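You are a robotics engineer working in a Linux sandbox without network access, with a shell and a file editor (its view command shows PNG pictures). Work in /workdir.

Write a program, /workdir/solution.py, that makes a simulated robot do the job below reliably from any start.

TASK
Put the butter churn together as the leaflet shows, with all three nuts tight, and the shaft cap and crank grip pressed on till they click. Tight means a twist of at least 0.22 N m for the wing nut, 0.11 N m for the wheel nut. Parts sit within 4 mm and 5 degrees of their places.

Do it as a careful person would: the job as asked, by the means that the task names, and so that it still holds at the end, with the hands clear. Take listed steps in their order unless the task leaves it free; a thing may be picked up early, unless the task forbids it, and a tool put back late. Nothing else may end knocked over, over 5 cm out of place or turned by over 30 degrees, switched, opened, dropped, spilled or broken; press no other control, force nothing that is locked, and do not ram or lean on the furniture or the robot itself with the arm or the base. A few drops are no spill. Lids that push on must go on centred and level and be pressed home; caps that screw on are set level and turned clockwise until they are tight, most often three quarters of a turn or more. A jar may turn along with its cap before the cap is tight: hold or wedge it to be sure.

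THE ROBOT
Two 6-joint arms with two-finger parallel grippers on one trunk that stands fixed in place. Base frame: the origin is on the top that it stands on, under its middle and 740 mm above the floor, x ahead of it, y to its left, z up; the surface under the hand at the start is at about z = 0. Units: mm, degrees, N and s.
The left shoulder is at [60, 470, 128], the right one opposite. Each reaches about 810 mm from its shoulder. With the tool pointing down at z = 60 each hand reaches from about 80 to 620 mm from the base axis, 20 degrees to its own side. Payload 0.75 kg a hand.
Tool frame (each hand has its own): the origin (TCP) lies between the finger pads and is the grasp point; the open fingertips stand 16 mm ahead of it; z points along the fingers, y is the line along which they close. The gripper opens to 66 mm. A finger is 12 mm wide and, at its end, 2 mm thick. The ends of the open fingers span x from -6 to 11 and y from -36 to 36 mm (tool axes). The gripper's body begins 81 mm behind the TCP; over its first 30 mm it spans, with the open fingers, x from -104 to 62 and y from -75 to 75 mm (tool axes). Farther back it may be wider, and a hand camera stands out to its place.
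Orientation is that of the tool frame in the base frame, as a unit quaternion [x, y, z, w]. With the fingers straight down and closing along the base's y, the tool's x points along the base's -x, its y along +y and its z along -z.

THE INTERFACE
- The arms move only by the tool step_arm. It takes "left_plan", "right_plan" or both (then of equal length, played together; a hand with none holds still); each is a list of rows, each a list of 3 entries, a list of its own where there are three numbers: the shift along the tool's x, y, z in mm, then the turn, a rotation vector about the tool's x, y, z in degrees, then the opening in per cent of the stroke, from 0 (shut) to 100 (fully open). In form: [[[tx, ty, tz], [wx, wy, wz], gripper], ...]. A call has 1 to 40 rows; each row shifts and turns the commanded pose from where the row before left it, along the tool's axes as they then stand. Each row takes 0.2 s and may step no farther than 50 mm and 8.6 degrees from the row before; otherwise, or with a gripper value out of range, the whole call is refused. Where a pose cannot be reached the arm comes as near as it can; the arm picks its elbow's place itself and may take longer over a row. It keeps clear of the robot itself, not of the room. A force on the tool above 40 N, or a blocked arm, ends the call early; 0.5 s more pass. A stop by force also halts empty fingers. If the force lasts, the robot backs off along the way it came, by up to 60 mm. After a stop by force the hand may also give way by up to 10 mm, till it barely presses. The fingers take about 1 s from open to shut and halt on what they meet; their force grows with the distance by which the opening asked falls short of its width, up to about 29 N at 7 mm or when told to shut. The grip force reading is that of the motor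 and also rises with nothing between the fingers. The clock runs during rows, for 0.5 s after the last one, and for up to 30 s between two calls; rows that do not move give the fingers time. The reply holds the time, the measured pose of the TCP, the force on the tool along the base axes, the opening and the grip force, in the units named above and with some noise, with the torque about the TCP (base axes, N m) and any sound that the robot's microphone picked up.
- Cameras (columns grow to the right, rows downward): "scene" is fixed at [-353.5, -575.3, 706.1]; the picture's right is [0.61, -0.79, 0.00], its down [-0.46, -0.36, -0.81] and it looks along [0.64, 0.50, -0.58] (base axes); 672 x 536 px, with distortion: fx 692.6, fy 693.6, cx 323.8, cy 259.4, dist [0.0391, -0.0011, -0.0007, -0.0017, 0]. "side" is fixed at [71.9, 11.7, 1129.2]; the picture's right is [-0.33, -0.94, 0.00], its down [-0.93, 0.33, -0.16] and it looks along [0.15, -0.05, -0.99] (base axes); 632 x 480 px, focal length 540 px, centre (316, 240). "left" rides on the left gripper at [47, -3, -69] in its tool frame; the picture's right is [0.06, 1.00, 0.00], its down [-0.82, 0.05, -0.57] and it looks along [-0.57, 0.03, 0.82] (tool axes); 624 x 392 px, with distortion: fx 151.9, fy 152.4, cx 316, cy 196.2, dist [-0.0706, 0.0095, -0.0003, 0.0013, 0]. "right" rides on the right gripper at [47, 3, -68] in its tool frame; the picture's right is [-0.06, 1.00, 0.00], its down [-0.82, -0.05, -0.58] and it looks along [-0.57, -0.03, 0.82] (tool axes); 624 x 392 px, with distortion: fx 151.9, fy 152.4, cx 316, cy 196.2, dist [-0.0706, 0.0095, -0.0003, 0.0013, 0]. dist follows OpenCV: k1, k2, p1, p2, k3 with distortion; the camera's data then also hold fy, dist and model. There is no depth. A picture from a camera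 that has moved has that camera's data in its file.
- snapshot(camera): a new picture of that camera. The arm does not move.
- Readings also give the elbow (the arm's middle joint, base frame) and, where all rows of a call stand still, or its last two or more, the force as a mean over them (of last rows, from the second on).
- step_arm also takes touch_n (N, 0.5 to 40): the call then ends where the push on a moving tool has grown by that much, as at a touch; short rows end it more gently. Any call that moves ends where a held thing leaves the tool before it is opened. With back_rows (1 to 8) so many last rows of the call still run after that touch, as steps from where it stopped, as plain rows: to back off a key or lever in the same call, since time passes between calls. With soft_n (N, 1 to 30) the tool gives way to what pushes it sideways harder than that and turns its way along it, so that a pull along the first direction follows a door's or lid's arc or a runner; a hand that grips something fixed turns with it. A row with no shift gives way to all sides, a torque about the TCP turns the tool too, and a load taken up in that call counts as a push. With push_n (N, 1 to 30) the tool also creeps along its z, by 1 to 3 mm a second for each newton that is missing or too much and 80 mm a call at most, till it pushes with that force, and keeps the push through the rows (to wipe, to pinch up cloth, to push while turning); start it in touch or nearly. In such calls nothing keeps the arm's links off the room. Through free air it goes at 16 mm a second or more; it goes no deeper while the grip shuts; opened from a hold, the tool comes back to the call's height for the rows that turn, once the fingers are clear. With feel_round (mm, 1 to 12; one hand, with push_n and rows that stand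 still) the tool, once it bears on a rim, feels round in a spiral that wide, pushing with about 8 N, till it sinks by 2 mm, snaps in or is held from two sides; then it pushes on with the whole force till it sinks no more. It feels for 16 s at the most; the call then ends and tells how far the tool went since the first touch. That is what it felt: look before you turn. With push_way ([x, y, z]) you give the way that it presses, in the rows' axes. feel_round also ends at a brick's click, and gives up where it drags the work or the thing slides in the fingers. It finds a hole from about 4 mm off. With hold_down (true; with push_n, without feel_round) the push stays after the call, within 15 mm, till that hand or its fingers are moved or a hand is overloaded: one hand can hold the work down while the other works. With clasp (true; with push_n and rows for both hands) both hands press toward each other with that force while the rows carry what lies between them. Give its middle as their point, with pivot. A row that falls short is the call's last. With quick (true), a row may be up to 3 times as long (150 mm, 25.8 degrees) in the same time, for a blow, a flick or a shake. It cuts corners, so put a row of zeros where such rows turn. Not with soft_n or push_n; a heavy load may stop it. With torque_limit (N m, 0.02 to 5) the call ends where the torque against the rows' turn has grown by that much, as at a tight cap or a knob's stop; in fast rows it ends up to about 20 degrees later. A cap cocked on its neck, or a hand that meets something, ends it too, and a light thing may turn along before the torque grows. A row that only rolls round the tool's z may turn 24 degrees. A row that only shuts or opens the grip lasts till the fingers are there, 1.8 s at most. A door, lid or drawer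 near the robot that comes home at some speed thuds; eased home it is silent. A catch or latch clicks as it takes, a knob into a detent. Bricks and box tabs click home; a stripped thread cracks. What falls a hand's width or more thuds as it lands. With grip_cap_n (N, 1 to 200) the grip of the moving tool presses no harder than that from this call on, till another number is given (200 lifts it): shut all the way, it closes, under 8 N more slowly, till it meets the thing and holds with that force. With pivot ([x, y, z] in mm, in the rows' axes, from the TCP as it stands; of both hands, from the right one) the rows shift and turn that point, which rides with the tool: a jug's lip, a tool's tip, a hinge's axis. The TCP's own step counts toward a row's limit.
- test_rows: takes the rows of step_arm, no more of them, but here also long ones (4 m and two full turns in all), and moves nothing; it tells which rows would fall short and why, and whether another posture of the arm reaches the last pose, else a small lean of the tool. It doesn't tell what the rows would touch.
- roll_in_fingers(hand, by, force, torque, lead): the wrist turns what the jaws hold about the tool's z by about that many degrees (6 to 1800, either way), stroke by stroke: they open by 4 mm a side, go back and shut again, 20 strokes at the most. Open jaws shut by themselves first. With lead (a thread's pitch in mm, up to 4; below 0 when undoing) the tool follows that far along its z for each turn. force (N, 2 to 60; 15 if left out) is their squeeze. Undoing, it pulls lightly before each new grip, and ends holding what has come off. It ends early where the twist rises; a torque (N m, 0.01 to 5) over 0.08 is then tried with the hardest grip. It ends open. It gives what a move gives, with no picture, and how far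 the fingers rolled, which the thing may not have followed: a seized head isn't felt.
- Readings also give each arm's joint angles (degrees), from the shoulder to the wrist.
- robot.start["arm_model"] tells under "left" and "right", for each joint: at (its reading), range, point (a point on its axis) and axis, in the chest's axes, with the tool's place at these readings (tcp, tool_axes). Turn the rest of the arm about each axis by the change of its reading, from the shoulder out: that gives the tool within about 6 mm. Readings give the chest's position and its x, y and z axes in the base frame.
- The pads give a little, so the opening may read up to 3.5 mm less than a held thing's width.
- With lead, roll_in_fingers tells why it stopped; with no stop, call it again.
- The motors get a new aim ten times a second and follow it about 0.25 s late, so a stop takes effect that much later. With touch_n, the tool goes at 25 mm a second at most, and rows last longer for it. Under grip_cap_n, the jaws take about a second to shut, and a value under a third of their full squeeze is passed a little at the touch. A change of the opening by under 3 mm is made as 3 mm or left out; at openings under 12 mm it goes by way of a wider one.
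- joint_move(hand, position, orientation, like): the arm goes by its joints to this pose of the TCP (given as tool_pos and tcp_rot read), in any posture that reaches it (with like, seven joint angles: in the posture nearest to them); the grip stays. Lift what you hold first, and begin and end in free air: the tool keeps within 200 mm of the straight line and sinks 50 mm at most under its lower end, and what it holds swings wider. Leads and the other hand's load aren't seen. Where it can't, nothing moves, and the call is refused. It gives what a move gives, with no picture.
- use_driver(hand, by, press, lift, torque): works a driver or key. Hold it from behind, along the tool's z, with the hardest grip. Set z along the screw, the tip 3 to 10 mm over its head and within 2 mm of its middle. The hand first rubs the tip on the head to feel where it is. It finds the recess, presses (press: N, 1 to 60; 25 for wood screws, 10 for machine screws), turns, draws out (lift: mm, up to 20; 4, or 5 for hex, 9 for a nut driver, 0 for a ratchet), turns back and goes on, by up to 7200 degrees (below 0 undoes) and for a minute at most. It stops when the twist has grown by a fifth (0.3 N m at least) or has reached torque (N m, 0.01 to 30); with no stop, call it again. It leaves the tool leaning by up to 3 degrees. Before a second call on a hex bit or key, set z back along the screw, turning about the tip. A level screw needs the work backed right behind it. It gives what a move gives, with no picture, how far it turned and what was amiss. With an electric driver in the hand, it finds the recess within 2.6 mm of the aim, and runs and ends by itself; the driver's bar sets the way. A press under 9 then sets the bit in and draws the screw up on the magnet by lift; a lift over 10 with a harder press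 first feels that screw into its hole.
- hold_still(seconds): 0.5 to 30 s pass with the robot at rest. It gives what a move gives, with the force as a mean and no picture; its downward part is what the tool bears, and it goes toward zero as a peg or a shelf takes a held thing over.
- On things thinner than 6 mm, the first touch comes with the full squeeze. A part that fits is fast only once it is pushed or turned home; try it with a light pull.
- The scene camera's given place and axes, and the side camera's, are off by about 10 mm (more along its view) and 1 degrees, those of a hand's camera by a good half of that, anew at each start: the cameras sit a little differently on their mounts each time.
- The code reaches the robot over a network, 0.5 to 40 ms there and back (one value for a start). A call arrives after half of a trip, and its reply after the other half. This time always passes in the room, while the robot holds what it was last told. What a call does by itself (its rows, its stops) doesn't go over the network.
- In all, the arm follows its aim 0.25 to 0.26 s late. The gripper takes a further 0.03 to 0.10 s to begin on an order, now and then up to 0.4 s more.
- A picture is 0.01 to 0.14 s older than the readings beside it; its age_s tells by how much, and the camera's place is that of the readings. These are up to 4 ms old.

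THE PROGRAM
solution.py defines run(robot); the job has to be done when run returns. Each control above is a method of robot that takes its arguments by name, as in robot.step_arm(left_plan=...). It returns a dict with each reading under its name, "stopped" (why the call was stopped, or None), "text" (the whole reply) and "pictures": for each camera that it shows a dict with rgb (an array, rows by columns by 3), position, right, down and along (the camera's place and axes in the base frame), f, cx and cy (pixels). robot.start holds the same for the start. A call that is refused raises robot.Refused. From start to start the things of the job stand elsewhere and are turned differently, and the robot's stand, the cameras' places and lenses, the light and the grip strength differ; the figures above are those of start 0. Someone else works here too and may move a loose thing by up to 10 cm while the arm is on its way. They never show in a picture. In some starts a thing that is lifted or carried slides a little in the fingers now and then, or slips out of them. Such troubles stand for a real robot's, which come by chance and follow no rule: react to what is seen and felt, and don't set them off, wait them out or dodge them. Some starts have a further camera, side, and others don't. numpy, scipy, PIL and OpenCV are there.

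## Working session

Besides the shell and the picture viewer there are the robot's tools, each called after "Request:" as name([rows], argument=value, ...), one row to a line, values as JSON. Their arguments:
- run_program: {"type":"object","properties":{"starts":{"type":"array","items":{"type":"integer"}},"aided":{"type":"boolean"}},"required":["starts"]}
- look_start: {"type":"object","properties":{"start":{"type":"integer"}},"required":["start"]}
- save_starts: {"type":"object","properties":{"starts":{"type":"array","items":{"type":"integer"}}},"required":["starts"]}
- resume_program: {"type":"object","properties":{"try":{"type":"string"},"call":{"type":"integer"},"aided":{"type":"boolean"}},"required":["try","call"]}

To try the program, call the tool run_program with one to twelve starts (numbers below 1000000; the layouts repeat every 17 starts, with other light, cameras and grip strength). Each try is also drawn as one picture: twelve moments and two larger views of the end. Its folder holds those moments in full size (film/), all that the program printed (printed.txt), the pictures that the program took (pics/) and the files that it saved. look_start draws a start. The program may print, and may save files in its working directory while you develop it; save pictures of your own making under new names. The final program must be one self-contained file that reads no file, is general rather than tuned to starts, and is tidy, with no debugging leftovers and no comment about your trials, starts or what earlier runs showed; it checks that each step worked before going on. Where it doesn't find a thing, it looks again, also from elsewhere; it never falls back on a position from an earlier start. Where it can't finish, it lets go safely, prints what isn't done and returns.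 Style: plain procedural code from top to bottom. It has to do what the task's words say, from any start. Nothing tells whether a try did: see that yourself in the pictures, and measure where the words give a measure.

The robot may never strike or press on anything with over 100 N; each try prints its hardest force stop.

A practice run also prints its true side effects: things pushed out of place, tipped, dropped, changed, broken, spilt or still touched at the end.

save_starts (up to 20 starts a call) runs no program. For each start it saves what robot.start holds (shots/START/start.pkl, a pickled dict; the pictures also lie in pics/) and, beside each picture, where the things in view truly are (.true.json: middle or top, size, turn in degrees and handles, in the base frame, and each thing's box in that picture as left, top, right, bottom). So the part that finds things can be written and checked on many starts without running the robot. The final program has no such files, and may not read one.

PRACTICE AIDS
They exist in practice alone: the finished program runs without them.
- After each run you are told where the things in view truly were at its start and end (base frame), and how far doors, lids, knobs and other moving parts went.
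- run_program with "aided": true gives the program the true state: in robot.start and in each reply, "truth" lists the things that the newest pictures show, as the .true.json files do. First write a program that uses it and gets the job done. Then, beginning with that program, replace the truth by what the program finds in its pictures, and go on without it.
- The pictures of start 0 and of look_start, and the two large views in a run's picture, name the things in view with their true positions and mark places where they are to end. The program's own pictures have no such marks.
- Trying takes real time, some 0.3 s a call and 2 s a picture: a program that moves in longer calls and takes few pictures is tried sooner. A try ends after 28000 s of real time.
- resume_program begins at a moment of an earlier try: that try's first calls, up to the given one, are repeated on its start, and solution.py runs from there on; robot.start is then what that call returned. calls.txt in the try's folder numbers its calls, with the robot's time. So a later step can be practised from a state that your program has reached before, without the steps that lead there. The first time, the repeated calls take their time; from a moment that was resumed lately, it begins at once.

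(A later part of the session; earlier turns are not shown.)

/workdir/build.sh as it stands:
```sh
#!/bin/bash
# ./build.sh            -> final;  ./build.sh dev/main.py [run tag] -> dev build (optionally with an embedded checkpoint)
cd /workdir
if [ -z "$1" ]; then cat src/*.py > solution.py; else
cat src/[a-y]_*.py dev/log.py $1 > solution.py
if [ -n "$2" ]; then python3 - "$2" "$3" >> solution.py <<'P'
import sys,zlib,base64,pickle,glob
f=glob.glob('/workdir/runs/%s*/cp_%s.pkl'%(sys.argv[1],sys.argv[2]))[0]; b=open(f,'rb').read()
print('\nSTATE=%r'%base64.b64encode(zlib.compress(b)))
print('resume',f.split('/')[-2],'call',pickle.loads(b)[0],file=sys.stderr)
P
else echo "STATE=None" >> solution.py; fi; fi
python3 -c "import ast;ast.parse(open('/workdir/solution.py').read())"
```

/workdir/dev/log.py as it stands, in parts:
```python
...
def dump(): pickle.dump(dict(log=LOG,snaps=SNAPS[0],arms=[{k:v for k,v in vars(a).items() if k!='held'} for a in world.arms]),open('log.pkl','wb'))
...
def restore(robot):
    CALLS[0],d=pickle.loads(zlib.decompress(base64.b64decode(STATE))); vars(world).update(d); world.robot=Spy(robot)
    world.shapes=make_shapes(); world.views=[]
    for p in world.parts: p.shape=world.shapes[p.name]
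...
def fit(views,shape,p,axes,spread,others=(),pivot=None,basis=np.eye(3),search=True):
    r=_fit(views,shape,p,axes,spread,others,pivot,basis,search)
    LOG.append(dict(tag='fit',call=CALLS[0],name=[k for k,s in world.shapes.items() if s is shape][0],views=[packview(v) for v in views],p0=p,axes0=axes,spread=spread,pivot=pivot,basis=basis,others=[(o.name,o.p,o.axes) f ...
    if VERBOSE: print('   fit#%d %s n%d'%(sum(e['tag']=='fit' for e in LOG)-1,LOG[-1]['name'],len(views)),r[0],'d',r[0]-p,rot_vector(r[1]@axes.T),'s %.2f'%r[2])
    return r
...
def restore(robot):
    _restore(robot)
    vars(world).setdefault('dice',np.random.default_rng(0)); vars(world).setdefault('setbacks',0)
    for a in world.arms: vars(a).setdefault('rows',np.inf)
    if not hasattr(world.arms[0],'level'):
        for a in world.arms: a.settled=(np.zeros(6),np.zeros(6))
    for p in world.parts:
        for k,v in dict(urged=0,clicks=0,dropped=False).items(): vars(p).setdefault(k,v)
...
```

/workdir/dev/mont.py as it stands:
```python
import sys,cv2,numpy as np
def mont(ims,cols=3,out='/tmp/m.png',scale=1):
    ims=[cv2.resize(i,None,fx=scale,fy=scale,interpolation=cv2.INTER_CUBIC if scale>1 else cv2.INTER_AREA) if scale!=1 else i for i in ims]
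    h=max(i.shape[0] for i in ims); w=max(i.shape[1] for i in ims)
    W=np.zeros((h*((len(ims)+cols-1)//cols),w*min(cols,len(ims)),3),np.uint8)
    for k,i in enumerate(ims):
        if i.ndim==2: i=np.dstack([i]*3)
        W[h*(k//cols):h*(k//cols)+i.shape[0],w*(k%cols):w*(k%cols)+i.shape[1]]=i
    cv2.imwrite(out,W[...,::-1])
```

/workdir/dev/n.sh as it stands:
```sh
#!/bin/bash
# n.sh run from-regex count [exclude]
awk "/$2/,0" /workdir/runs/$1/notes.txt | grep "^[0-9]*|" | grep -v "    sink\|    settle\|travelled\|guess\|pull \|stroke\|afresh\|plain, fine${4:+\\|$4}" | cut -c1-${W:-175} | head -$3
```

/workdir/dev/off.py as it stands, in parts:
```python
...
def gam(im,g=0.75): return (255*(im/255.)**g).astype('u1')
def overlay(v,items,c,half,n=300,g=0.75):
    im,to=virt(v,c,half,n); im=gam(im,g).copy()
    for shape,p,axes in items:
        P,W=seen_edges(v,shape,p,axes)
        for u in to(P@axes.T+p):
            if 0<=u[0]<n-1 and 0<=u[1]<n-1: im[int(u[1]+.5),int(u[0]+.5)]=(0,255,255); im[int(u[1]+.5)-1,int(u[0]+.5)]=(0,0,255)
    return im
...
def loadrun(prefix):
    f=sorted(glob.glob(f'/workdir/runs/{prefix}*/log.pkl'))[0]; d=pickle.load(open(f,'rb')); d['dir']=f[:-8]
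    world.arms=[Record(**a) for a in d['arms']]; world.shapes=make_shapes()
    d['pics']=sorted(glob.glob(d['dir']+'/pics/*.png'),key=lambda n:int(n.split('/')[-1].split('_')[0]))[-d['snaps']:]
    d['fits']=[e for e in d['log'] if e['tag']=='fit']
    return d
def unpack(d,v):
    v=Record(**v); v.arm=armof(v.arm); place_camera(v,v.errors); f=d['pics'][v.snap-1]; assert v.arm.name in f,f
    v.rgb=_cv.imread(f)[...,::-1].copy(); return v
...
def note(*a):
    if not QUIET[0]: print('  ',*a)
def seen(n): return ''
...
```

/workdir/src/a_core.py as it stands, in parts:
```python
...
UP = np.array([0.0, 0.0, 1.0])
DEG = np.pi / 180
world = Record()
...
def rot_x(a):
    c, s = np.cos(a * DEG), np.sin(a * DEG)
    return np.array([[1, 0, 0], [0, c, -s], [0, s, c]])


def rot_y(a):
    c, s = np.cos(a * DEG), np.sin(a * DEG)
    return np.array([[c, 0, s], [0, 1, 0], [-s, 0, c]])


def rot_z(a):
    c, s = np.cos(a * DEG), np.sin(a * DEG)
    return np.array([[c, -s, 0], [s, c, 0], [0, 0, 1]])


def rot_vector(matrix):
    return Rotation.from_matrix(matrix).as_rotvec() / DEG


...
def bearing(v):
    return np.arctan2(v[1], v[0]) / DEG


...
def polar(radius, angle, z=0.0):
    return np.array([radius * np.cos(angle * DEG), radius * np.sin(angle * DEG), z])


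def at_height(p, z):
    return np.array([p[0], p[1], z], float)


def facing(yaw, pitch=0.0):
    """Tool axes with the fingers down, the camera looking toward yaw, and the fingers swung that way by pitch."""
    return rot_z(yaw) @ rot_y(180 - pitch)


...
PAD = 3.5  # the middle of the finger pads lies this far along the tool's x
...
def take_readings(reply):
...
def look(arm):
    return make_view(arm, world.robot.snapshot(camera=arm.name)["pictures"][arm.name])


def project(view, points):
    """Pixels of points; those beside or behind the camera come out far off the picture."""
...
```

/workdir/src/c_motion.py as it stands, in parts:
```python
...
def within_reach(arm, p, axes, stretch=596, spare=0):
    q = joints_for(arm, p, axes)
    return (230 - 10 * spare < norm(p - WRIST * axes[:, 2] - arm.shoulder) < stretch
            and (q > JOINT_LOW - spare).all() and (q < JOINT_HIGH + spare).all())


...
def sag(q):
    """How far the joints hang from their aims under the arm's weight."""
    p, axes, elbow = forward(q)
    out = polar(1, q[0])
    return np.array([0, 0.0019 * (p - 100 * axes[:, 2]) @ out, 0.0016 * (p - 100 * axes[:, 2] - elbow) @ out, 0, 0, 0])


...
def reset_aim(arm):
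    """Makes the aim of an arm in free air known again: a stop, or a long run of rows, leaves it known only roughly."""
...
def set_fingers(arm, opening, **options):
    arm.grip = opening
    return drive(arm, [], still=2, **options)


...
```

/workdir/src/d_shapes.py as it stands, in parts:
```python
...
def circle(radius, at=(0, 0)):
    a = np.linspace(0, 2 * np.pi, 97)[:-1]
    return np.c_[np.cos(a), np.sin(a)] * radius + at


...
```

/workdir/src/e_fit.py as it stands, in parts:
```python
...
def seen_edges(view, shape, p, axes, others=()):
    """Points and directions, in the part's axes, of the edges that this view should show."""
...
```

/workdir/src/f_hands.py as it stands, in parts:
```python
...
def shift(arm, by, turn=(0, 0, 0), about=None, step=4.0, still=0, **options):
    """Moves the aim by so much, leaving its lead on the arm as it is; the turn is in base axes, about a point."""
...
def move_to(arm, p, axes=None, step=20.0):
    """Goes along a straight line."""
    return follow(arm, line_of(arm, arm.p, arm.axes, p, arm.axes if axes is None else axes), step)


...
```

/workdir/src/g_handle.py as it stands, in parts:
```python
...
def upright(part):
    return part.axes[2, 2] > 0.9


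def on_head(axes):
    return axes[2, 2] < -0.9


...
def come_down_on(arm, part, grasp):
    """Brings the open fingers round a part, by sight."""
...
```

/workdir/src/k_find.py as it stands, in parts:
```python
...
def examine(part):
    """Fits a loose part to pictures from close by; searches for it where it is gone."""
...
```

View /tmp/m.png

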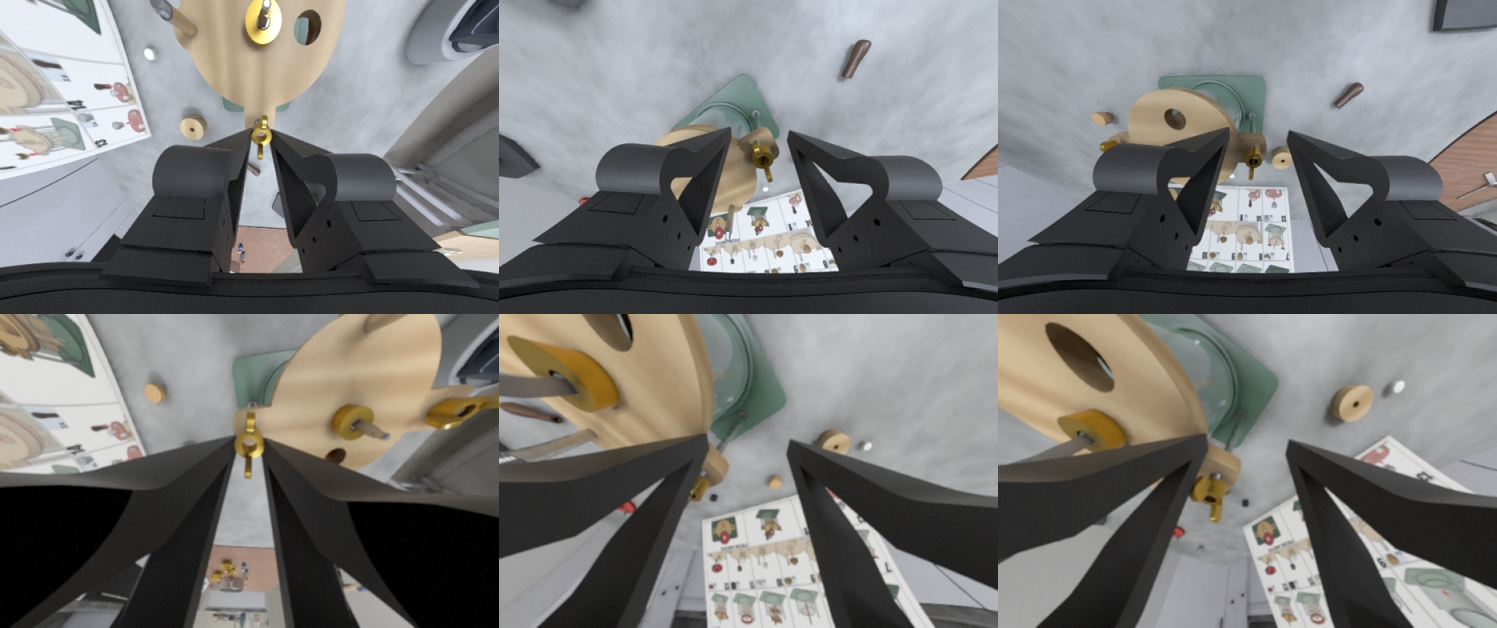

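```bash
cd /workdir; for s in 51 54 48 50 53; do echo "--- $s"; grep -B6 "not got hold of the wing" runs/044_start$s/notes.txt | grep -v "    sink\|    settle\|^--" | grep "shut\|at grasp\|shift\|stayed\|examine" | cut -c1-170 | head -12; done; for s in 44 45 46 47 48 49 50 51 52 53 54 55; do echo "$s: $(grep -A4 'hover wing nut [a-z]* -\?[1-9]' runs/044_start$s/notes.txt | grep -c . ) $(grep 'shut .* 36$' runs/044_start$s/notes.txt | awk '{printf "%s ",$3}')"; done
```

```text
--- 51
554|142 at grasp [ 3.46 -1.33  0.66] 0.68
559|142 shut 8.8 36
601|157 at grasp [ 0.17 -1.97  0.36] 0.54
602|157 shut 11.6 36
658|177 at grasp [-0.35  1.64 -0.62] 0.65
659|177 shut 0.0 36
848|250 at grasp [ 0.88 -0.11 -0.49] 0.31
849|250 shut 0.0 36
894|264 at grasp [ 2.24  1.17 -1.11] 0.67
895|264 shut 0.0 36
939|279 at grasp [ 1.74  0.76 -1.25] 0.67
940|279 shut 0.0 36
--- 54
737|166 at grasp [-0.61 -0.38 -0.05] 0.61
738|166 shut 0.0 36
761|173 at grasp [-0.33 -0.91  0.01] 0.57
762|173 shut 0.0 36
794|180 at grasp [ 0.48 -1.66 -1.43] 0.56
795|180 shut 21.3 36
821|187 at grasp [ 0.32 -0.64 -0.66] 0.55
822|187 shut 0.0 36
845|194 at grasp [ 0.54 -1.77 -0.64] 0.54
846|194 shut 0.0 36
892|209 at grasp [ 0.98 -2.28 -1.08] 0.55
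893|209 shut 8.4 36
--- 48
827|200 at grasp [-2.95 -0.2  -2.4 ] 0.65
828|200 shut 0.0 36
--- 50
602|149 at grasp [ 0.81 -1.7  -0.74] 0.63
603|149 shut 8.8 36
641|164 at grasp [ 0.34 -1.06 -0.48] 0.64
642|164 shut 0.0 36
--- 53
219|87 at grasp [-0.53  0.12 -0.79] 0.63
220|87 shut 0.0 36
44: 11 34.7 34.7 34.7 34.7 34.8 
45: 0 
46: 11 35.0 35.0 
47: 0 
48: 17 34.8 35.0 0.0 35.0 
49: 11 34.8 34.8 
50: 23 34.9 8.8 0.0 34.6 34.9 
51: 53 8.8 11.6 0.0 34.8 0.0 0.0 0.0 34.4 0.0 
52: 0 
53: 5 34.8 0.0 
54: 83 34.7 34.7 0.0 0.0 21.3 0.0 0.0 8.4 0.0 0.0 0.0 0.0 0.0 0.0 
55: 11 34.8 34.8 
```

```bash
cd /workdir; awk -F'|' '$1>=722 && $1<=800' runs/044_start54/notes.txt | grep "^[0-9]*|" | grep -v "    settle" | cut -c1-200 | head -60; python3 - <<'P'
exec(open('/workdir/dev/off.py').read())
ims=[]
for r,cs in (('044_start54',(737,761,794,821)),('044_start51',(601,658)),('044_start50',(602,641)),('044_start44',(744,))):
    d=loadrun(r)
    for c in cs:
        ks=[k for k,e in enumerate(d['fits']) if e['name']=='wing nut' and e['call']==c]
        e=d['fits'][ks[-1]]; v=unpack(d,e['views'][-1]); p,A,s=e['out']
        im=overlay(v,[(world.shapes['wing nut'],p,A)],p+A@[0,0,12],34,400)
        print(r,c,p,A[:,0],A[:,2],'tool',v.p,v.axes[:,2],v.axes[:,1],'op',v.opening,'tips',[v.p+v.axes@[3.5,sg*v.opening/2,16] for sg in (1,-1)])
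        ims.append(im)
mont(ims,3)
P
```

```text
722|162 rests [175.76 -62.97   7.79] 0.64 <rel(-71,0) z140.0 y171.0 t0; at(177,-71) z-6.0 y17.0 t90>
726|164 closely [0.63] 0.63
726|164 examine wing nut 2 [175.98 -63.01   7.79] [ 0.29 -0.96  0.  ] 16.99 0.63 <rel(-71,0) z140.0 y171.0 t0; at(177,-71) z-6.0 y17.0 t90>
726|164 shift wing nut right 39 0 [175.98 -63.01   7.79] -> [180.   -60.     0.65] [ 0.05 -0.07  1.  ]
730|165 hover wing nut right 39 0.56
734|165     sink 10 0.24 [178.13 -86.33  35.87] [-0.1  0.8  1.5]
735|165     sink 10 -0.03 [178.4  -86.32  25.6 ] [0.1 0.8 2. ]
736|165     sink 3.01 0.43 [178.35 -86.65  23.04] [-1.2 -0.5  4.3]
737|166 at grasp [-0.61 -0.38 -0.05] 0.61
738|166 shut 0.0 36
740|166 TROUBLE the fingers have not got hold of the wing nut
747|169 churn lid 3 [ 0.11 -0.48  0.  ] -0.18 0.56
747|169 shaft [ 0.73  0.82 17.  ] [0. 0. 1.] -15.66 0.43 <rel(0,0) z17.0 y-107.0 t0>
752|171 closely [0.65] 0.65
752|171 examine wing nut 2 [170.25 -60.1    7.78] [ 0.43 -0.9   0.  ] 25.43 0.65 <rel(-71,0) z140.0 y171.0 t0; at(173,-68) z-6.0 y26.0 t90>
752|171 shift wing nut right 39 0 [170.25 -60.1    7.78] -> [180.   -60.     0.64] [ 0.05 -0.07  1.  ]
755|172 hover wing nut right 39 0.53
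758|172     sink 10 -0.65 [176.04 -82.87  34.31] [-0.3  1.3  2.7]
759|172     sink 10 -1.38 [176.63 -82.92  23.58] [0.2 0.9 3.1]
760|172     sink 0.93 -0.87 [176.51 -83.03  23.16] [-1.   1.   2.4]
761|173 at grasp [-0.33 -0.91  0.01] 0.57
762|173 shut 0.0 36
764|173 TROUBLE the fingers have not got hold of the wing nut
772|176 churn lid 3 [ 0.14 -0.89  0.  ] 0.07 0.54
772|176 shaft [ 0.73  0.82 17.  ] [0. 0. 1.] -12.52 0.45 <rel(0,0) z17.0 y-107.0 t0>
778|178 closely [0.69] 0.69
778|178 examine wing nut 2 [170.44 -57.75   7.81] [ 0.5  -0.87 -0.  ] 29.79 0.69 <rel(-71,0) z140.0 y171.0 t0; at(174,-65) z-6.0 y31.0 t90>
778|178 shift wing nut right 39 0 [170.44 -57.75   7.81] -> [160.   -60.     0.68] [-0.09  0.02  1.  ]
781|179 hover wing nut right 39 0.54
785|179     sink 10 0.5 [179.13 -81.14  34.64] [0.9 1.  3.4]
786|179     sink 10 -0.22 [179.44 -81.18  23.93] [0.  0.5 2.9]
787|179     sink 1.36 1.04 [179.53 -80.99  23.82] [-0.3 -2.3  5.5]
788|179     sink 1.26 2.29 [179.62 -81.09  23.82] [ 0.5 -5.3  9.9]
789|179     sink 1.25 3.53 [179.52 -81.1   23.81] [-0.8 -4.5  8.8]
790|179     sink 1.24 4.75 [179.6  -81.22  23.79] [ -0.6 -11.2  15.2]
791|179     sink 1.22 5.97 [179.69 -81.23  23.77] [ -1.9 -12.9  18.4]
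792|179     sink 1.21 7.28 [179.7  -81.23  23.87] [ -2.1 -12.2  17.9]
793|179     sink 1.31 8.57 [179.69 -81.24  23.86] [ -2.4 -15.3  22. ]
794|180 at grasp [ 0.48 -1.66 -1.43] 0.56
795|180 STOPPED right stopped in row 1 (right hand): the force on the tool passed its limit at 40 N (the readings are from after the stop); the commanded pose is now the measured one [175.27 -82.72  2
795|180 shut 21.3 36
797|180 TROUBLE the fingers have not got hold of the wing nut
044_start54 737 [176.01 -63.61   7.79] [0.91 0.24 0.33] [ 0.26 -0.97  0.  ] tool [177.28 -87.56  23.41] [ 0.02  0.65 -0.76] [-0.94 -0.25 -0.24] op 46.8 tips [array([156.96, -85.45,   3.46]), array([200.81, -73.77,  14.9 ])]
044_start54 761 [170.36 -60.43   7.79] [0.86 0.36 0.35] [ 0.39 -0.92  0.  ] tool [175.11 -83.76  23.61] [-0.04  0.66 -0.75] [-0.9  -0.36 -0.26] op 46.5 tips [array([155.14, -83.71,   3.37]), array([196.82, -67.19,  15.67])]
044_start54 794 [170.68 -58.02   7.82] [0.83 0.43 0.36] [ 0.46 -0.89 -0.  ] tool [178.72 -82.16  23.97] [-0.09  0.67 -0.74] [-0.86 -0.43 -0.29] op 47.0 tips [array([158.91, -83.7 ,   3.34]), array([199.12, -63.39,  16.75])]
044_start54 821 [169.89 -51.96   7.87] [0.66 0.67 0.34] [ 0.72 -0.69 -0.01] tool [184.24 -72.01  23.36] [-0.32  0.57 -0.75] [-0.68 -0.7  -0.24] op 47.3 tips [array([165.36, -80.8 ,   3.51]), array([197.38, -47.88,  14.85])]
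044_start51 601 [461.09  87.     7.94] [-0.94 -0.14 -0.32] [-0.14  0.99 -0.02] tool [457.58  94.5   22.94] [ 0.08  0.65 -0.76] [-0.97 -0.14 -0.22] op 46.8 tips [array([437.09,  99.04,   3.57]), array([482.3 , 105.52,  13.8 ])]
044_start51 658 [465.26  96.58   7.81] [-0.9  -0.26 -0.35] [-0.28  0.96 -0.  ] tool [463.84  97.45  18.87] [ 0.01  0.66 -0.75] [0.94 0.26 0.23] op 47.6 tips [array([485.03, 116.61,  14.59]), array([440.41, 104.34,   3.43])]
044_start50 602 [ 541.82 -379.56    7.83] [ 0.26 -0.91  0.34] [-0.96 -0.28 -0.01] tool [ 520.67 -383.35   23.7 ] [ 0.55 -0.07 -0.83] [-0.29  0.92 -0.27] op 46.8 tips [array([ 519.85, -364.47,    2.28]), array([ 533.58, -407.33,   15.1 ])]
044_start50 641 [ 543.21 -367.29    7.71] [ 0.03 -0.94  0.33] [-1.   -0.03  0.02] tool [ 519.89 -365.55   22.91] [ 0.63 -0.17 -0.75] [-0.03  0.97 -0.25] op 46.8 tips [array([ 526.54, -346.3 ,    2.88]), array([ 528.1 , -391.6 ,   14.54])]
044_start44 744 [386.45 113.73   7.79] [-0.17  0.99  0.02] [0.99 0.17 0.  ] tool [406.92 117.81  22.34] [-0.61 -0.18 -0.78] [ 0.17 -0.98  0.09] op 46.8 tips [array([403.85,  92.27,   9.94]), array([396.02, 138.2 ,   5.56])]
```

View /tmp/m.png

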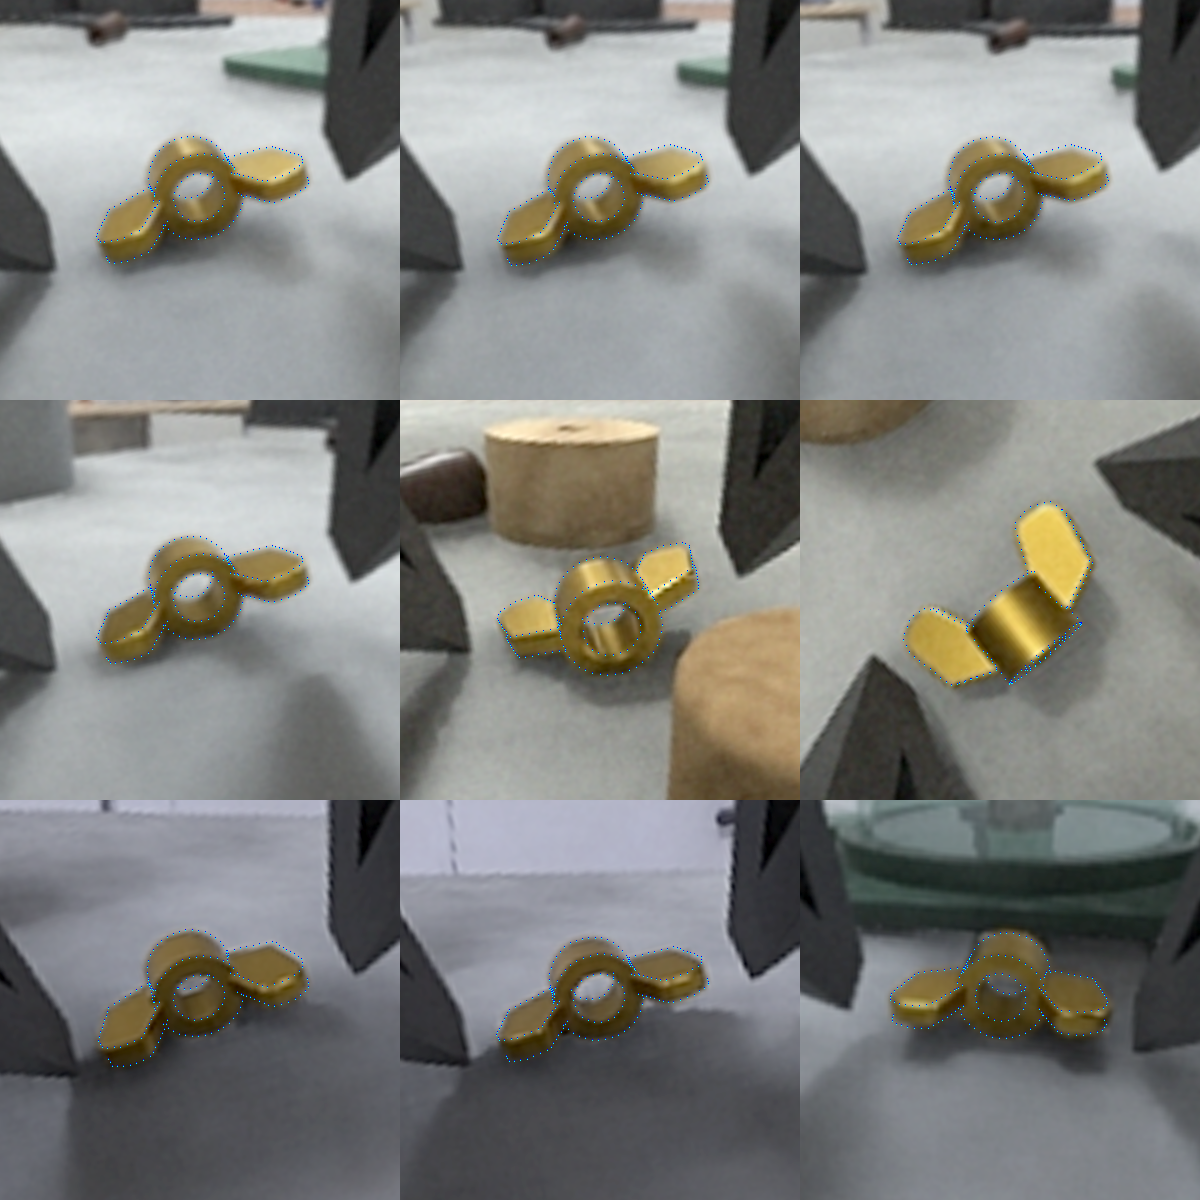

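```bash
cd /workdir; cat > dev/m31.py <<'E'
def trial(arm,nut,slope_share,pitch,back,press,side=0):
    examine(nut)
    if upright(nut) or on_head(nut.axes): note('not lying'); return False
    wings=nut.axes[:,0]; ax=nut.axes[:,2]
    point=nut.p+15.5*ax
    # hand leans back over the wing end
    best=None
    for yaw,pt in ((bearing(ax)+180,pitch),(bearing(ax),-pitch)):
        slope=slope_share*np.arcsin(wings[2])/DEG*np.sign(wings@polar(1,yaw+90))
        axes=rot_z(yaw)@rot_x(slope)@facing(0,pt)
        opening=44
        tip=0.0+5*abs(axes[2,0])+(opening/2+2)*abs(axes[2,1])
        tipp=at_height(point-back*polar(1,bearing(ax)),tip)
        p=tipp-axes@[PAD,0,16]
        if within_reach(arm,p,axes) and within_reach(arm,p+45*UP,axes):
            best=Record(p=p,axes=axes,point=point,width=36,opening=opening,pitch=pt,roll=0,rise=26,in_hand=(nut.p-p)@axes,in_hand_axes=axes.T@nut.axes); break
    g=best
    set_fingers(arm,g.opening)
    try: come_down_on(arm,nut,g)
    except Trouble as e: note('TROUBLE',e); return True
    z0=arm.p[2]
    if press: shift(arm,-press*UP,still=1)
    f0=arm.force.copy()
    set_fingers(arm,0)
    op=arm.opening; f1=arm.force.copy()
    ih,iha=(nut.p-arm.p)@arm.axes,arm.axes.T@nut.axes
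    move_to(arm,arm.p+25*UP,step=8)
    v=look(arm)
    p,A,s=fit([v],nut.shape,v.p+v.axes@ih,v.axes@iha,[2,1.5,2,12,6,4],(),v.p+v.axes@[PAD,0,12],v.axes)
    note('RESULT',slope_share,pitch,back,press,'roll %.0f'%(np.arcsin(wings[2])/DEG),'dz %.1f'%(z0-g.p[2]),f0,f1,'open',op,arm.opening,'moved',(p-v.p)@v.axes-ih,rot_vector(v.axes.T@A@iha.T),'%.2f'%s,seen('wing nut'))
    if arm.opening>5:
        move_to(arm,at_height(g.p,g.p[2]+2),step=6)
    set_fingers(arm,46)
    move_to(arm,arm.p+40*UP)
    return True
def run(robot):
    restore(robot); take_readings(robot.start)
    for a in world.arms: a.aim=a.q-sag(a.q); a.rows=np.inf; a.held=None
    nut=[p for p in world.parts if p.name=='wing nut' and not p.fitted][0]
    nut.p=np.array([175.98,-63.01,7.79]); nut.axes=rot_z(17)@rot_y(-19)@rot_x(90); nut.found=True
    arm=world.arms[1]; reset_aim(arm)
    try:
        for t in TRIALS:
            if not trial(arm,nut,*t): break
    except Exception: note(traceback.format_exc())
    finally: dump()
TRIALS=[(0.7,39,5,2),(0.35,39,5,2),(0,39,5,2),(0.7,25,3,2),(0.35,25,3,2),(0,25,3,2),(0.7,39,7,2),(0.35,39,7,2),(0.35,39,3,2),(0.35,0,0,2),(0,0,0,2),(1,25,3,2)]
E
./build.sh dev/m31.py 044_start54 s9
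```

```text
resume 044_start54 call 687
```

Request:
resume_program(try="044_start54", call=726, aided=true)

```text
start 54: the program ran to its end; ended at 1591 s after 172 calls; force stops 2, the hardest at 52 N; side effects: none; picture: runs/045_start54/film.png
truly, at the start (base frame, mm): churn base middle [345.0, 8.0, 74.0], turned 163.0 degrees; churn jar middle [234.0, 219.0, 56.0], turned 54.0 degrees; churn shaft middle [450.0, 180.0, 83.0], turned -90.0 degrees; churn paddle middle [385.0, 270.0, 15.0], turned -170.0 degrees; churn paddle middle [687.0, 360.0, 15.0], turned -118.0 degrees; seal ring middle [446.0, 506.0, 7.0], turned -11.0 degrees; churn lid middle [359.0, -189.0, 28.0], turned -87.0 degrees; small pinion middle [395.0, -498.0, 8.0], turned 93.0 degrees; spacer bush middle [610.0, -447.0, 6.0], turned 155.0 degrees; crank wheel middle [183.0, -215.0, 14.0], turned -62.0 degrees; cork stopper middle [314.0, -309.0, 13.0], turned 13.0 degrees; wing nut middle [292.0, -364.0, 8.0], turned 102.0 degrees; wing nut middle [638.0, -345.0, 8.0], turned 174.0 degrees; shaft cap middle [494.0, 277.0, 8.0], turned -179.0 degrees; wheel nut middle [448.0, -333.0, 11.0], turned 69.0 degrees; crank grip middle [145.0, -26.0, 10.0], turned -14.0 degrees
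truly, at the end (base frame, mm): churn base middle [279.0, 86.0, 74.0], turned 137.0 degrees; churn jar middle [278.0, 86.0, 66.0], turned 69.0 degrees; churn shaft middle [279.0, 86.0, 96.0], turned -107.0 degrees; churn paddle middle [278.0, 86.0, 92.0], turned 163.0 degrees; churn paddle middle [278.0, 86.0, 62.0], turned 74.0 degrees; seal ring middle [277.0, 85.0, 118.0], turned -86.0 degrees; churn lid middle [282.0, 89.0, 152.0], turned -43.0 degrees; small pinion middle [395.0, -498.0, 8.0], turned 93.0 degrees; spacer bush middle [610.0, -447.0, 6.0], turned 155.0 degrees; crank wheel middle [183.0, -215.0, 14.0], turned -62.0 degrees; cork stopper middle [314.0, -309.0, 13.0], turned 13.0 degrees; wing nut middle [331.0, 37.0, 150.0], turned 171.0 degrees; wing nut middle [181.0, -69.0, 8.0], turned 37.0 degrees; shaft cap middle [494.0, 277.0, 8.0], turned -179.0 degrees; wheel nut middle [448.0, -333.0, 11.0], turned 69.0 degrees; crank grip middle [78.0, 247.0, 10.0], turned -161.0 degrees
```

```bash
cd /workdir; grep "RESULT\|TROUBLE\|STOPPED\|not lying\|Error" runs/045_start54/notes.txt | cut -c1-250 | sed 's/<rel([^;]*;//'
```

```text
705|5 RESULT 0.7 39 5 2 roll 18 dz 0.1 [-1.6 -4.9  7.9] [-0.8 -0.3  4.2] open 35.0 35.0 moved [-0.4  -2.05  1.35] [-3.73  0.88  1.82] 0.63  rel(-33,185) z17.0 y15.0 t91>
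724|9 TROUBLE the fingers do not get round the wing nut
743|13 TROUBLE the fingers do not get round the wing nut
761|17 STOPPED right stopped in row 1 (right hand): the force on the tool passed its limit at 52 N (the readings are from after the stop); the commanded pose is now the measured one [179.22 -88.4   21.34] [ 0.8  1.8 -0.4]
763|18 RESULT 0.7 25 3 2 roll 3 dz 2.7 [ -5.3 -18.1  34.4] [ 0.8  1.8 -0.4] open 40.6 0.0 moved [2.42 0.77 1.12] [-2.55 -0.61  2.07] 0.14  at(190,-73) z-5.0 y32.0 t124>
806|31 RESULT 0.35 25 3 2 roll 4 dz 0.9 [ 1.1 -9.9 17.8] [4.6 1.4 7.6] open 0.0 0.0 moved [ 1.04 -2.12  2.67] [14.85  1.07 -0.67] 0.18  at(181,-69) z-6.0 y37.0 t90>
816|34 TROUBLE the wing nut is not where it was
823|37 TROUBLE the wing nut is not where it was
830|40 TROUBLE the wing nut is not where it was
838|43 TROUBLE the wing nut is not where it was
845|46 TROUBLE the wing nut is not where it was
852|49 TROUBLE the wing nut is not where it was
859|52 TROUBLE the wing nut is not where it was
```

```bash
cd /workdir; grep -v "    settle\|guess" runs/045_start54/notes.txt | cut -c1-190 | sed 's/<rel([^;]*;//' | sed -n 1,62p; python3 - <<'P'
exec(open('/workdir/dev/off.py').read())
d=loadrun('045_start54'); ims=[]
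last={}
for k,e in enumerate(d['fits']):
    if e['name']=='wing nut': last[e['views'][-1]['snap']]=k
for sn,k in list(last.items())[:20]:
    e=d['fits'][k]; v=unpack(d,e['views'][-1]); p,A,s=e['out']
    im=overlay(v,[(world.shapes['wing nut'],p,A)],p+A@[0,0,12],34,260); cv2.putText(im,'%d %.2f'%(sn,s),(3,12),0,.45,(255,255,0)); ims.append(im)
mont(ims,5)
P
```

```text
692|2 closely [0.62] 0.62
692|2 examine wing nut 2 [175.96 -63.1    7.79] [ 0.28 -0.96  0.  ] 16.55 0.62  at(177,-71) z-6.0 y17.0 t90>
695|3 hover wing nut right 39 0.59
698|3     sink 10 0.99 [177.63 -80.02  38.92] [-0.4  0.4  2.9]
699|3     sink 10 1.03 [178.51 -79.51  28.96] [0.  1.8 2.2]
700|3     sink 6.35 1.19 [178.72 -79.75  22.77] [-0.7  0.8  2.8]
701|4 at grasp [-1.19 -1.89  1.35] 0.61
705|5 RESULT 0.7 39 5 2 roll 18 dz 0.1 [-1.6 -4.9  7.9] [-0.8 -0.3  4.2] open 35.0 35.0 moved [-0.4  -2.05  1.35] [-3.73  0.88  1.82] 0.63  rel(-33,185) z17.0 y1
712|7 closely [0.41] 0.41
712|7 examine wing nut 2 [179.33 -71.94   7.7 ] [ 0.19 -0.98  0.02] 11.03 0.41  at(180,-80) z-5.0 y12.0 t124>
715|8 hover wing nut right 39 0.36
719|8     sink 10 -0.63 [183.62 -92.81  34.22] [0.9 1.4 2.1]
720|8     sink 10 -0.94 [183.45 -92.74  23.9 ] [ 1.  -0.1  2.2]
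721|8     sink 5.19 -0.43 [183.8  -92.59  19.23] [ 2.1 -0.1  3.5]
722|9 at grasp [-0.63 -0.96 -0.06] 0.24
724|9 TROUBLE the fingers do not get round the wing nut
729|11 closely [0.48] 0.48
729|11 examine wing nut 2 [179.46 -72.34   7.71] [ 0.2  -0.98  0.01] 11.4 0.48  at(180,-80) z-5.0 y12.0 t124>
732|12 hover wing nut right 39 0.34
735|12     sink 10 -0.68 [184.52 -88.59  33.89] [0.6 1.  2.6]
736|12     sink 10 0.45 [184.88 -88.5   25.02] [0.2 1.1 2.9]
737|12     sink 7.26 1.23 [184.44 -89.43  18.55] [-0.7 -3.7  9. ]
738|12     sink 0.79 2.02 [184.44 -89.43  18.55] [-1.4 -3.2  9.3]
739|12     sink 0.79 2.8 [184.53 -89.44  18.54] [-2.3 -6.4 11.4]
740|12     sink 0.78 3.47 [184.63 -89.44  18.44] [-1.9 -6.3 11.8]
741|13 at grasp [ 0.22 -0.66 -1.12] 0.27
743|13 TROUBLE the fingers do not get round the wing nut
747|15 closely [0.41] 0.41
747|15 examine wing nut 2 [179.2  -71.94   7.71] [ 0.19 -0.98  0.01] 10.9 0.41  at(180,-80) z-5.0 y12.0 t124>
750|16 hover wing nut right 25 0.37
754|16     sink 10 -0.63 [179.85 -90.26  34.36] [-0.6  1.4  2.4]
755|16     sink 10 -0.36 [180.52 -89.49  24.63] [-1.   1.5  2.5]
756|16     sink 5.97 2.5 [180.5  -89.47  21.53] [-1.3 -4.9 15.8]
757|16     sink 2.86 5.37 [180.61 -89.48  21.53] [ -3.4 -10.8  22.6]
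758|16     sink 2.87 8.24 [180.5  -89.58  21.53] [ -4.1 -14.7  28.3]
759|17 at grasp [-1.1  -0.62 -2.5 ] 0.31
761|17 STOPPED right stopped in row 1 (right hand): the force on the tool passed its limit at 52 N (the readings are from after the stop); the commanded pose is now the measured one [179.22 
763|18 RESULT 0.7 25 3 2 roll 3 dz 2.7 [ -5.3 -18.1  34.4] [ 0.8  1.8 -0.4] open 40.6 0.0 moved [2.42 0.77 1.12] [-2.55 -0.61  2.07] 0.14  at(190,-73) z-5.0 y32.
770|20 closely [0.15] 0.15
770|20 examine wing nut 2 [187.14 -88.19   7.72] [-0.32  0.95  0.01] -161.03 0.15  at(190,-73) z-5.0 y32.0 t124>
789|28 closely [0.35] 0.35
789|28 examine wing nut 2 [187.88 -66.94   7.83] [ 0.52 -0.86 -0.01] 31.01 0.35  at(190,-73) z-5.0 y32.0 t124>
792|29 hover wing nut right 25 0.42
795|29     sink 10 -0.23 [198.28 -83.05  35.01] [1.  0.8 2.8]
796|29     sink 10 0.25 [198.27 -83.11  25.49] [0.6 0.9 2.2]
797|29     sink 6.83 -0.25 [198.45 -82.99  18.16] [0.7 0.2 4.1]
798|30 at grasp [ 2.8   0.36 -0.76] 0.36
806|31 RESULT 0.35 25 3 2 roll 4 dz 0.9 [ 1.1 -9.9 17.8] [4.6 1.4 7.6] open 0.0 0.0 moved [ 1.04 -2.12  2.67] [14.85  1.07 -0.67] 0.18  at(181,-69) z-6.0 y37.0 t
813|33 closely [0.32] 0.32
813|33 examine wing nut 2 [192.17 -81.09   7.83] [-0.6   0.8  -0.01] -143.38 0.32  at(181,-69) z-6.0 y37.0 t90>
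816|34 hover wing nut right 25 0.19
816|34 TROUBLE the wing nut is not where it was
820|36 closely [0.31] 0.31
820|36 examine wing nut 2 [192.36 -81.34   7.84] [-0.6   0.8  -0.01] -143.23 0.31  at(181,-69) z-6.0 y37.0 t90>
823|37 hover wing nut right 39 0.23
823|37 TROUBLE the wing nut is not where it was
827|39 closely [0.29] 0.29
827|39 examine wing nut 2 [192.73 -80.66   7.84] [-0.63  0.78 -0.01] -141.11 0.29  at(181,-69) z-6.0 y37.0 t90>
830|40 hover wing nut right 39 0.23
830|40 TROUBLE the wing nut is not where it was
834|42 closely [0.32] 0.32
834|42 examine wing nut 2 [192.43 -81.29   7.84] [-0.61  0.79 -0.01] -142.53 0.32  at(181,-69) z-6.0 y37.0 t90>
```

View /tmp/m.png

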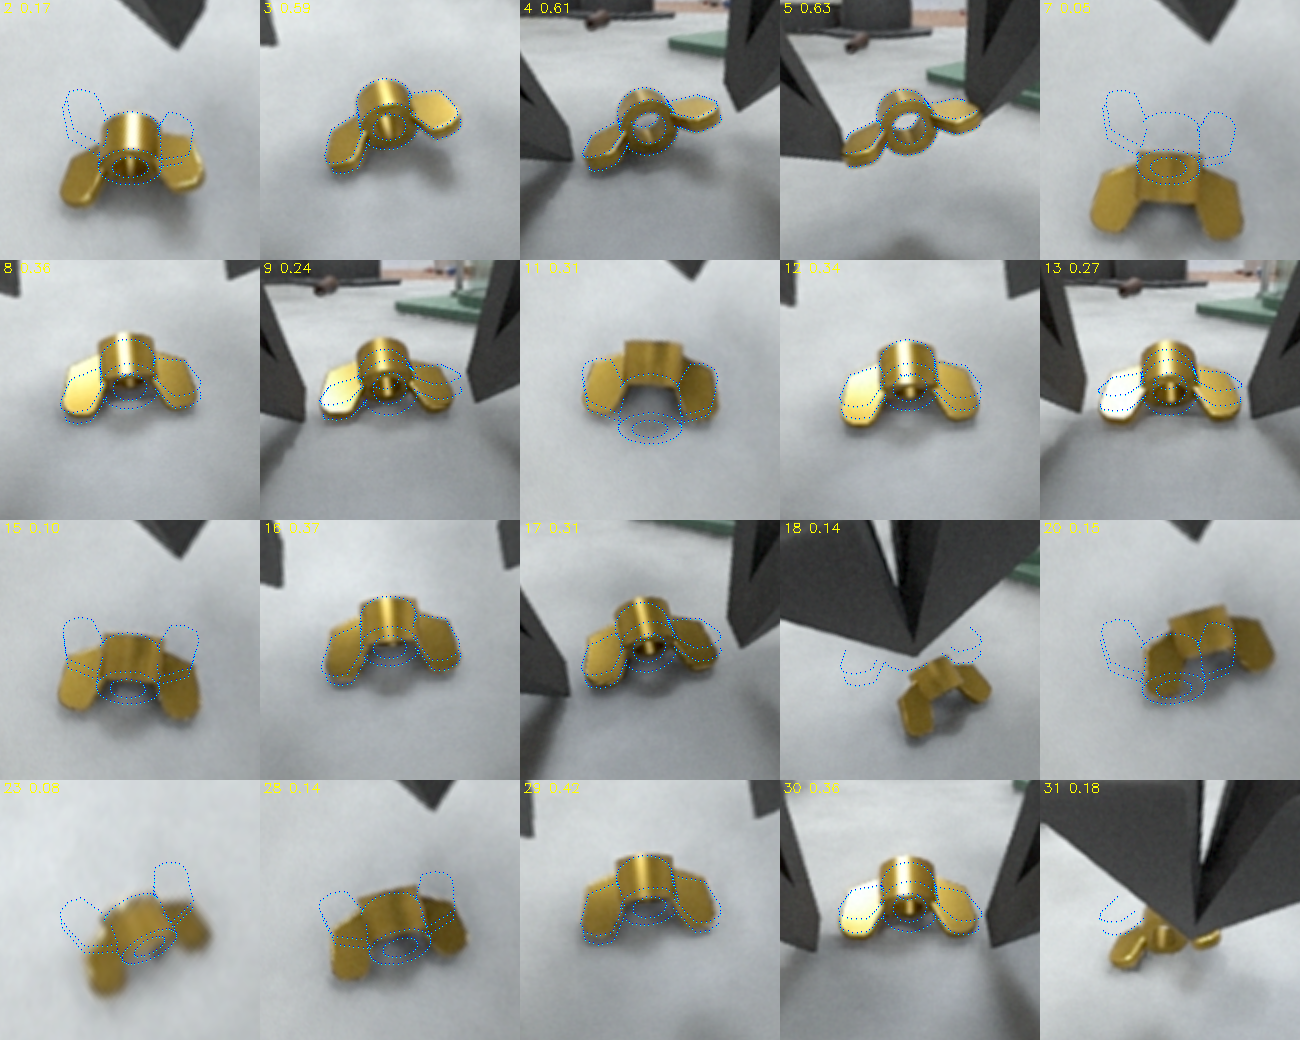

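```bash
cd /workdir; W=185 dev/n.sh 044_start45 "===== 6" 62 "closely\|shaft \[" 
```

```text
397|105 ===== 6 the seal clock 638 cpu 52
401|107 examine seal 2 [215.52 396.72   0.  ] [0. 0. 1.] 0.0 0.92 <at(215,397) z0.0 y111.0 t0>
404|108 hover seal left 0 0.94
409|109 at grasp [-0.27  0.34  0.1 ] 0.94
410|109 shut 9.3 11.6
411|110 hold seal [-1.84  1.35 -0.26] [ 0.21 -0.02 -2.02] 0.92
413|111 in place seal 0.22 116 <rel(-278,111) z29.0 y114.0 t1>
413|111   near, far 120.44 120.34
413|111 hold seal [-0.25  0.32  0.01] [-0.38 -0.04 -0.29] 0.93
413|111 stayed? 15.46 120.44
417|112 in place seal 0.02 119 <rel(-2,1) z121.0 y142.0 t17>
417|112   near, far 71.37 74.91
417|112 hold seal [ 3.67  0.85 -1.07] [0.76 0.98 3.19] 0.49
422|112 gauge [0.36 0.5  0.  ] miss [0.34 0.3  0.05] <rel(-2,1) z121.0 y142.0 t17>
426|112 entered [ 2.96  1.6  -5.63] [-1.7  5.5  8.3]
429|112 down [ 7.43  3.82 -6.18] [ 1.8  3.4 10.1]
439|115 churn base 3 [ 0.16 -0.06  0.  ] -0.07 0.52
439|115 seated? seal home [ 0.24 -2.07  0.56] 0.17 high [-1.6   0.46  4.5 ] 0.17 tilt 0.8 <at(362,240) z-2.0 y-158.0 t174>
439|115 TROUBLE the seal does not sit in its place
446|118 churn base 3 [-0.04  0.    0.  ] -0.04 0.50
452|121 churn base 3 [-0.39  0.14  0.  ] 0.29 0.53
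452|121 seated? seal home [-0.34 -1.93  0.7 ] 0.17 high [-1.    0.04  3.16] 0.17 tilt 0.3 <at(362,240) z-2.0 y-158.0 t174>
471|129 examine seal 2 [361.82 240.31   0.  ] [0. 0. 1.] 0.0 0.66 <at(362,240) z-2.0 y-158.0 t174>
474|130 hover seal left 0 0.76
480|131 at grasp [-0.44 -1.02  0.22] 0.68
481|131 shut 9.3 11.6
482|132 hold seal [-3.1   1.22  0.17] [-0.16 -0.04 -3.37] 0.52
483|132 SLIP seal 2.1 [389.   279.83  45.39] base [329.64 118.7    0.  ] <at(365,238) z-2.0 y-153.0 t174>
483|132 TROUBLE the seal has slipped out of the fingers
490|135 churn base 3 [0.1  0.11 0.  ] -0.19 0.50
507|143 examine seal 2 [362.64 250.33   0.  ] [0. 0. 1.] 0.0 0.67 <at(362,250) z-1.0 y-155.0 t175>
510|144 hover seal left 0 0.74
516|145 at grasp [ 0.14 -0.65  0.01] 0.67
517|145 shut 10.6 11.6
518|146 hold seal [-2.16  1.52  0.4 ] [-0.42 -0.01 -2.37] 0.55
520|147 in place seal 0.76 36 <rel(-71,115) z26.0 y-153.0 t174>
524|148 in place seal 0.85 36 <rel(0,-1) z130.0 y-155.0 t174>
525|148 gauge [0.61 0.02 0.  ] miss [ 0.03 -0.27 -0.59] <rel(0,-1) z130.0 y-155.0 t174>
528|148 entered [ 1.4  -1.02 -1.27] [ 1.3  0.5 15.7]
532|149 in place seal 0.21 36 <rel(0,-1) z131.0 y-155.0 t177>
532|149   near, far 81.58 85.14
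532|149 hold seal [-0.35  1.99  1.28] [-0.92 -2.52  0.03] 0.56
535|149 gauge [ 0.68 -0.22  0.  ] miss [-0.38  0.25  0.4 ] <rel(0,-1) z131.0 y-155.0 t177>
539|149 entered [ 0.79 -0.45 -1.92] [-0.1 -0.3 16.7]
543|150 in place seal 0.24 72 <rel(-1,-4) z133.0 y-155.0 t177>
543|150   near, far 87.39 92.87
543|150 hold seal [0.17 0.3  1.35] [-0.87  0.85 -0.06] 0.6
547|150 gauge [ 0.7  -0.17  0.  ] miss [ 0.02 -0.32 -0.3 ] <rel(-1,-4) z133.0 y-155.0 t177>
551|150 entered [ 2.34 -0.99 -2.32] [ 1.9 -0.3 15.1]
555|151 in place seal 0.50 65 <rel(0,-3) z132.0 y-155.0 t176>
561|151 SLIP seal 2.7 [363.72 146.96 147.72] base [329.73 118.81   0.  ] <rel(0,-3) z132.0 y-155.0 t176>
561|151 TROUBLE the seal has slipped out of the fingers
569|154 churn base 3 [-0.01  0.09  0.  ] -0.03 0.44
576|157 churn base 3 [-0.03 -0.47  0.  ] 0.06 0.45
576|157 seated? seal home [-1.31  3.81 -0.86] 0.50 high [-1.05  3.75 11.09] 0.53 tilt 1.1 <rel(-2,1) z122.0 y-149.0 t180>
583|160 churn base 3 [ 0.46 -0.16  0.  ] 0.02 0.48
583|160 seated? seal home [-1.56  3.79 -1.54] 0.55 high [-0.93  2.31  4.42] 0.53 tilt 0.8 <rel(-2,1) z122.0 y-149.0 t180>
583|160 TROUBLE the seal does not sit in its place
589|163 churn base 3 [-0.4   0.17  0.  ] -0.14 0.47
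593|165 examine seal 2 [328.52 121.04 109.46] [0.01 0.   1.  ] 0.08 0.70 <rel(-2,1) z122.0 y-149.0 t180>
596|166 hover seal left 0 0.73
602|167 at grasp [-0.67 -0.28  0.24] 0.66
```

```bash
cd /workdir; python3 - <<'P'
exec(open('/workdir/dev/off.py').read())
d=loadrun('044_start45'); ims=[]
for sn in (109,110,111,112,129,131):
    ks=[k for k,e in enumerate(d['fits']) if e['name']=='seal' and e['views'][-1]['snap']==sn]
    e=d['fits'][ks[0]]; v=unpack(d,e['views'][-1]); p,A,s=e['out']
    im=gam(v.rgb).copy()
    P,W=seen_edges(v,world.shapes['seal'],p,A)
    for u in project(v,P@A.T+p): cv2.circle(im,(int(u[0]+.5),int(u[1]+.5)),0,(0,255,255))
    ims.append(im[:300,100:520])
mont(ims,3,scale=1.1)
P
cat > dev/slips.sh <<'E'
#!/bin/bash
for d in /workdir/runs/$1*; do echo "$(basename $d): $(grep -h 'TROUBLE' $d/notes.txt | sed 's/^[0-9|]* TROUBLE the //; s/ of the fingers//; s/fingers have not got hold of the/no-hold/' | cut -c1-40 | uniq -c | awk '{n=$1; $1=""; printf "%s%s;", $0, (n>1?" x" n:"")}' | cut -c1-${W:-400}) => $(tail -1 $d/printed.txt | cut -c1-60)"; done
E
chmod +x dev/slips.sh; dev/slips.sh 044
```

```text
044_start44:  wing nut is not on its thread; wing nut is not to be found x2; => FAILED 9 the wing nut Missing('the wing nut is not to be fou
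044_start45:  seal does not sit in its place; seal has slipped out x2; seal does not sit in its place; seal has to be put on anew; no-hold seal; seal has slipped out x2; seal does not sit in its place; seal cannot be taken x3; => FAILED 6 the seal Trouble('the seal cannot be taken')
044_start46:  wheel has slipped out x2; grip does not sit in its place x3; grip has to be put on anew; grip does not sit in its place; grip has not clicked; => DONE clock 3286 cpu 146 real 2187
044_start47:  paddle has slipped out; paddle is not to be found x2; => FAILED 5 the paddle Missing('the paddle is not to be found')
044_start48:  no-hold grip; cap has slid in the fingers x2; fingers do not get round the lid; no-hold wing nut; grip does not sit in its place x3; grip has to be put on anew; grip does not sit in its place x3; grip has to be put on anew; grip does not sit in its place x3; grip has to be put on anew; => FAILED 17 the grip Trouble('the grip has to be put on anew')
044_start49:  jar is not where it was; lid has slipped out; wing nut has slid in the fingers; wing nut is not on its thread; wing nut is not to be found x2; => FAILED 9 the wing nut Missing('the wing nut is not to be fou
044_start50:  paddle is not where it was; no-hold wing nut x2; grip has not clicked x2; grip does not sit in its place; grip has to be put on anew; grip has not clicked; => DONE clock 3114 cpu 120 real 2039
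044_start51:  no-hold wing nut x2; wing nut cannot be taken; no-hold wing nut; wing nut cannot be made out x2; no-hold wing nut; fingers do not get round the wing nut; no-hold wing nut x2; wing nut has slipped out; no-hold wing nut; => FAILED 8 the wing nut Trouble('the fingers have not got hold
044_start52:  shaft does not sit in its place; => FAILED 3 the shaft KeyError('shaft')
044_start53:  wing nut has slid in the fingers; no-hold wing nut; seal cannot be brought to its place; seal does not sit in its place; seal is not to be found x2; => FAILED 6 the seal Missing('the seal is not to be found')
044_start54:  no-hold wing nut x12; => FAILED 9 the wing nut Trouble('the fingers have not got hold
044_start55:  => DONE clock 2393 cpu 96 real 1715
```

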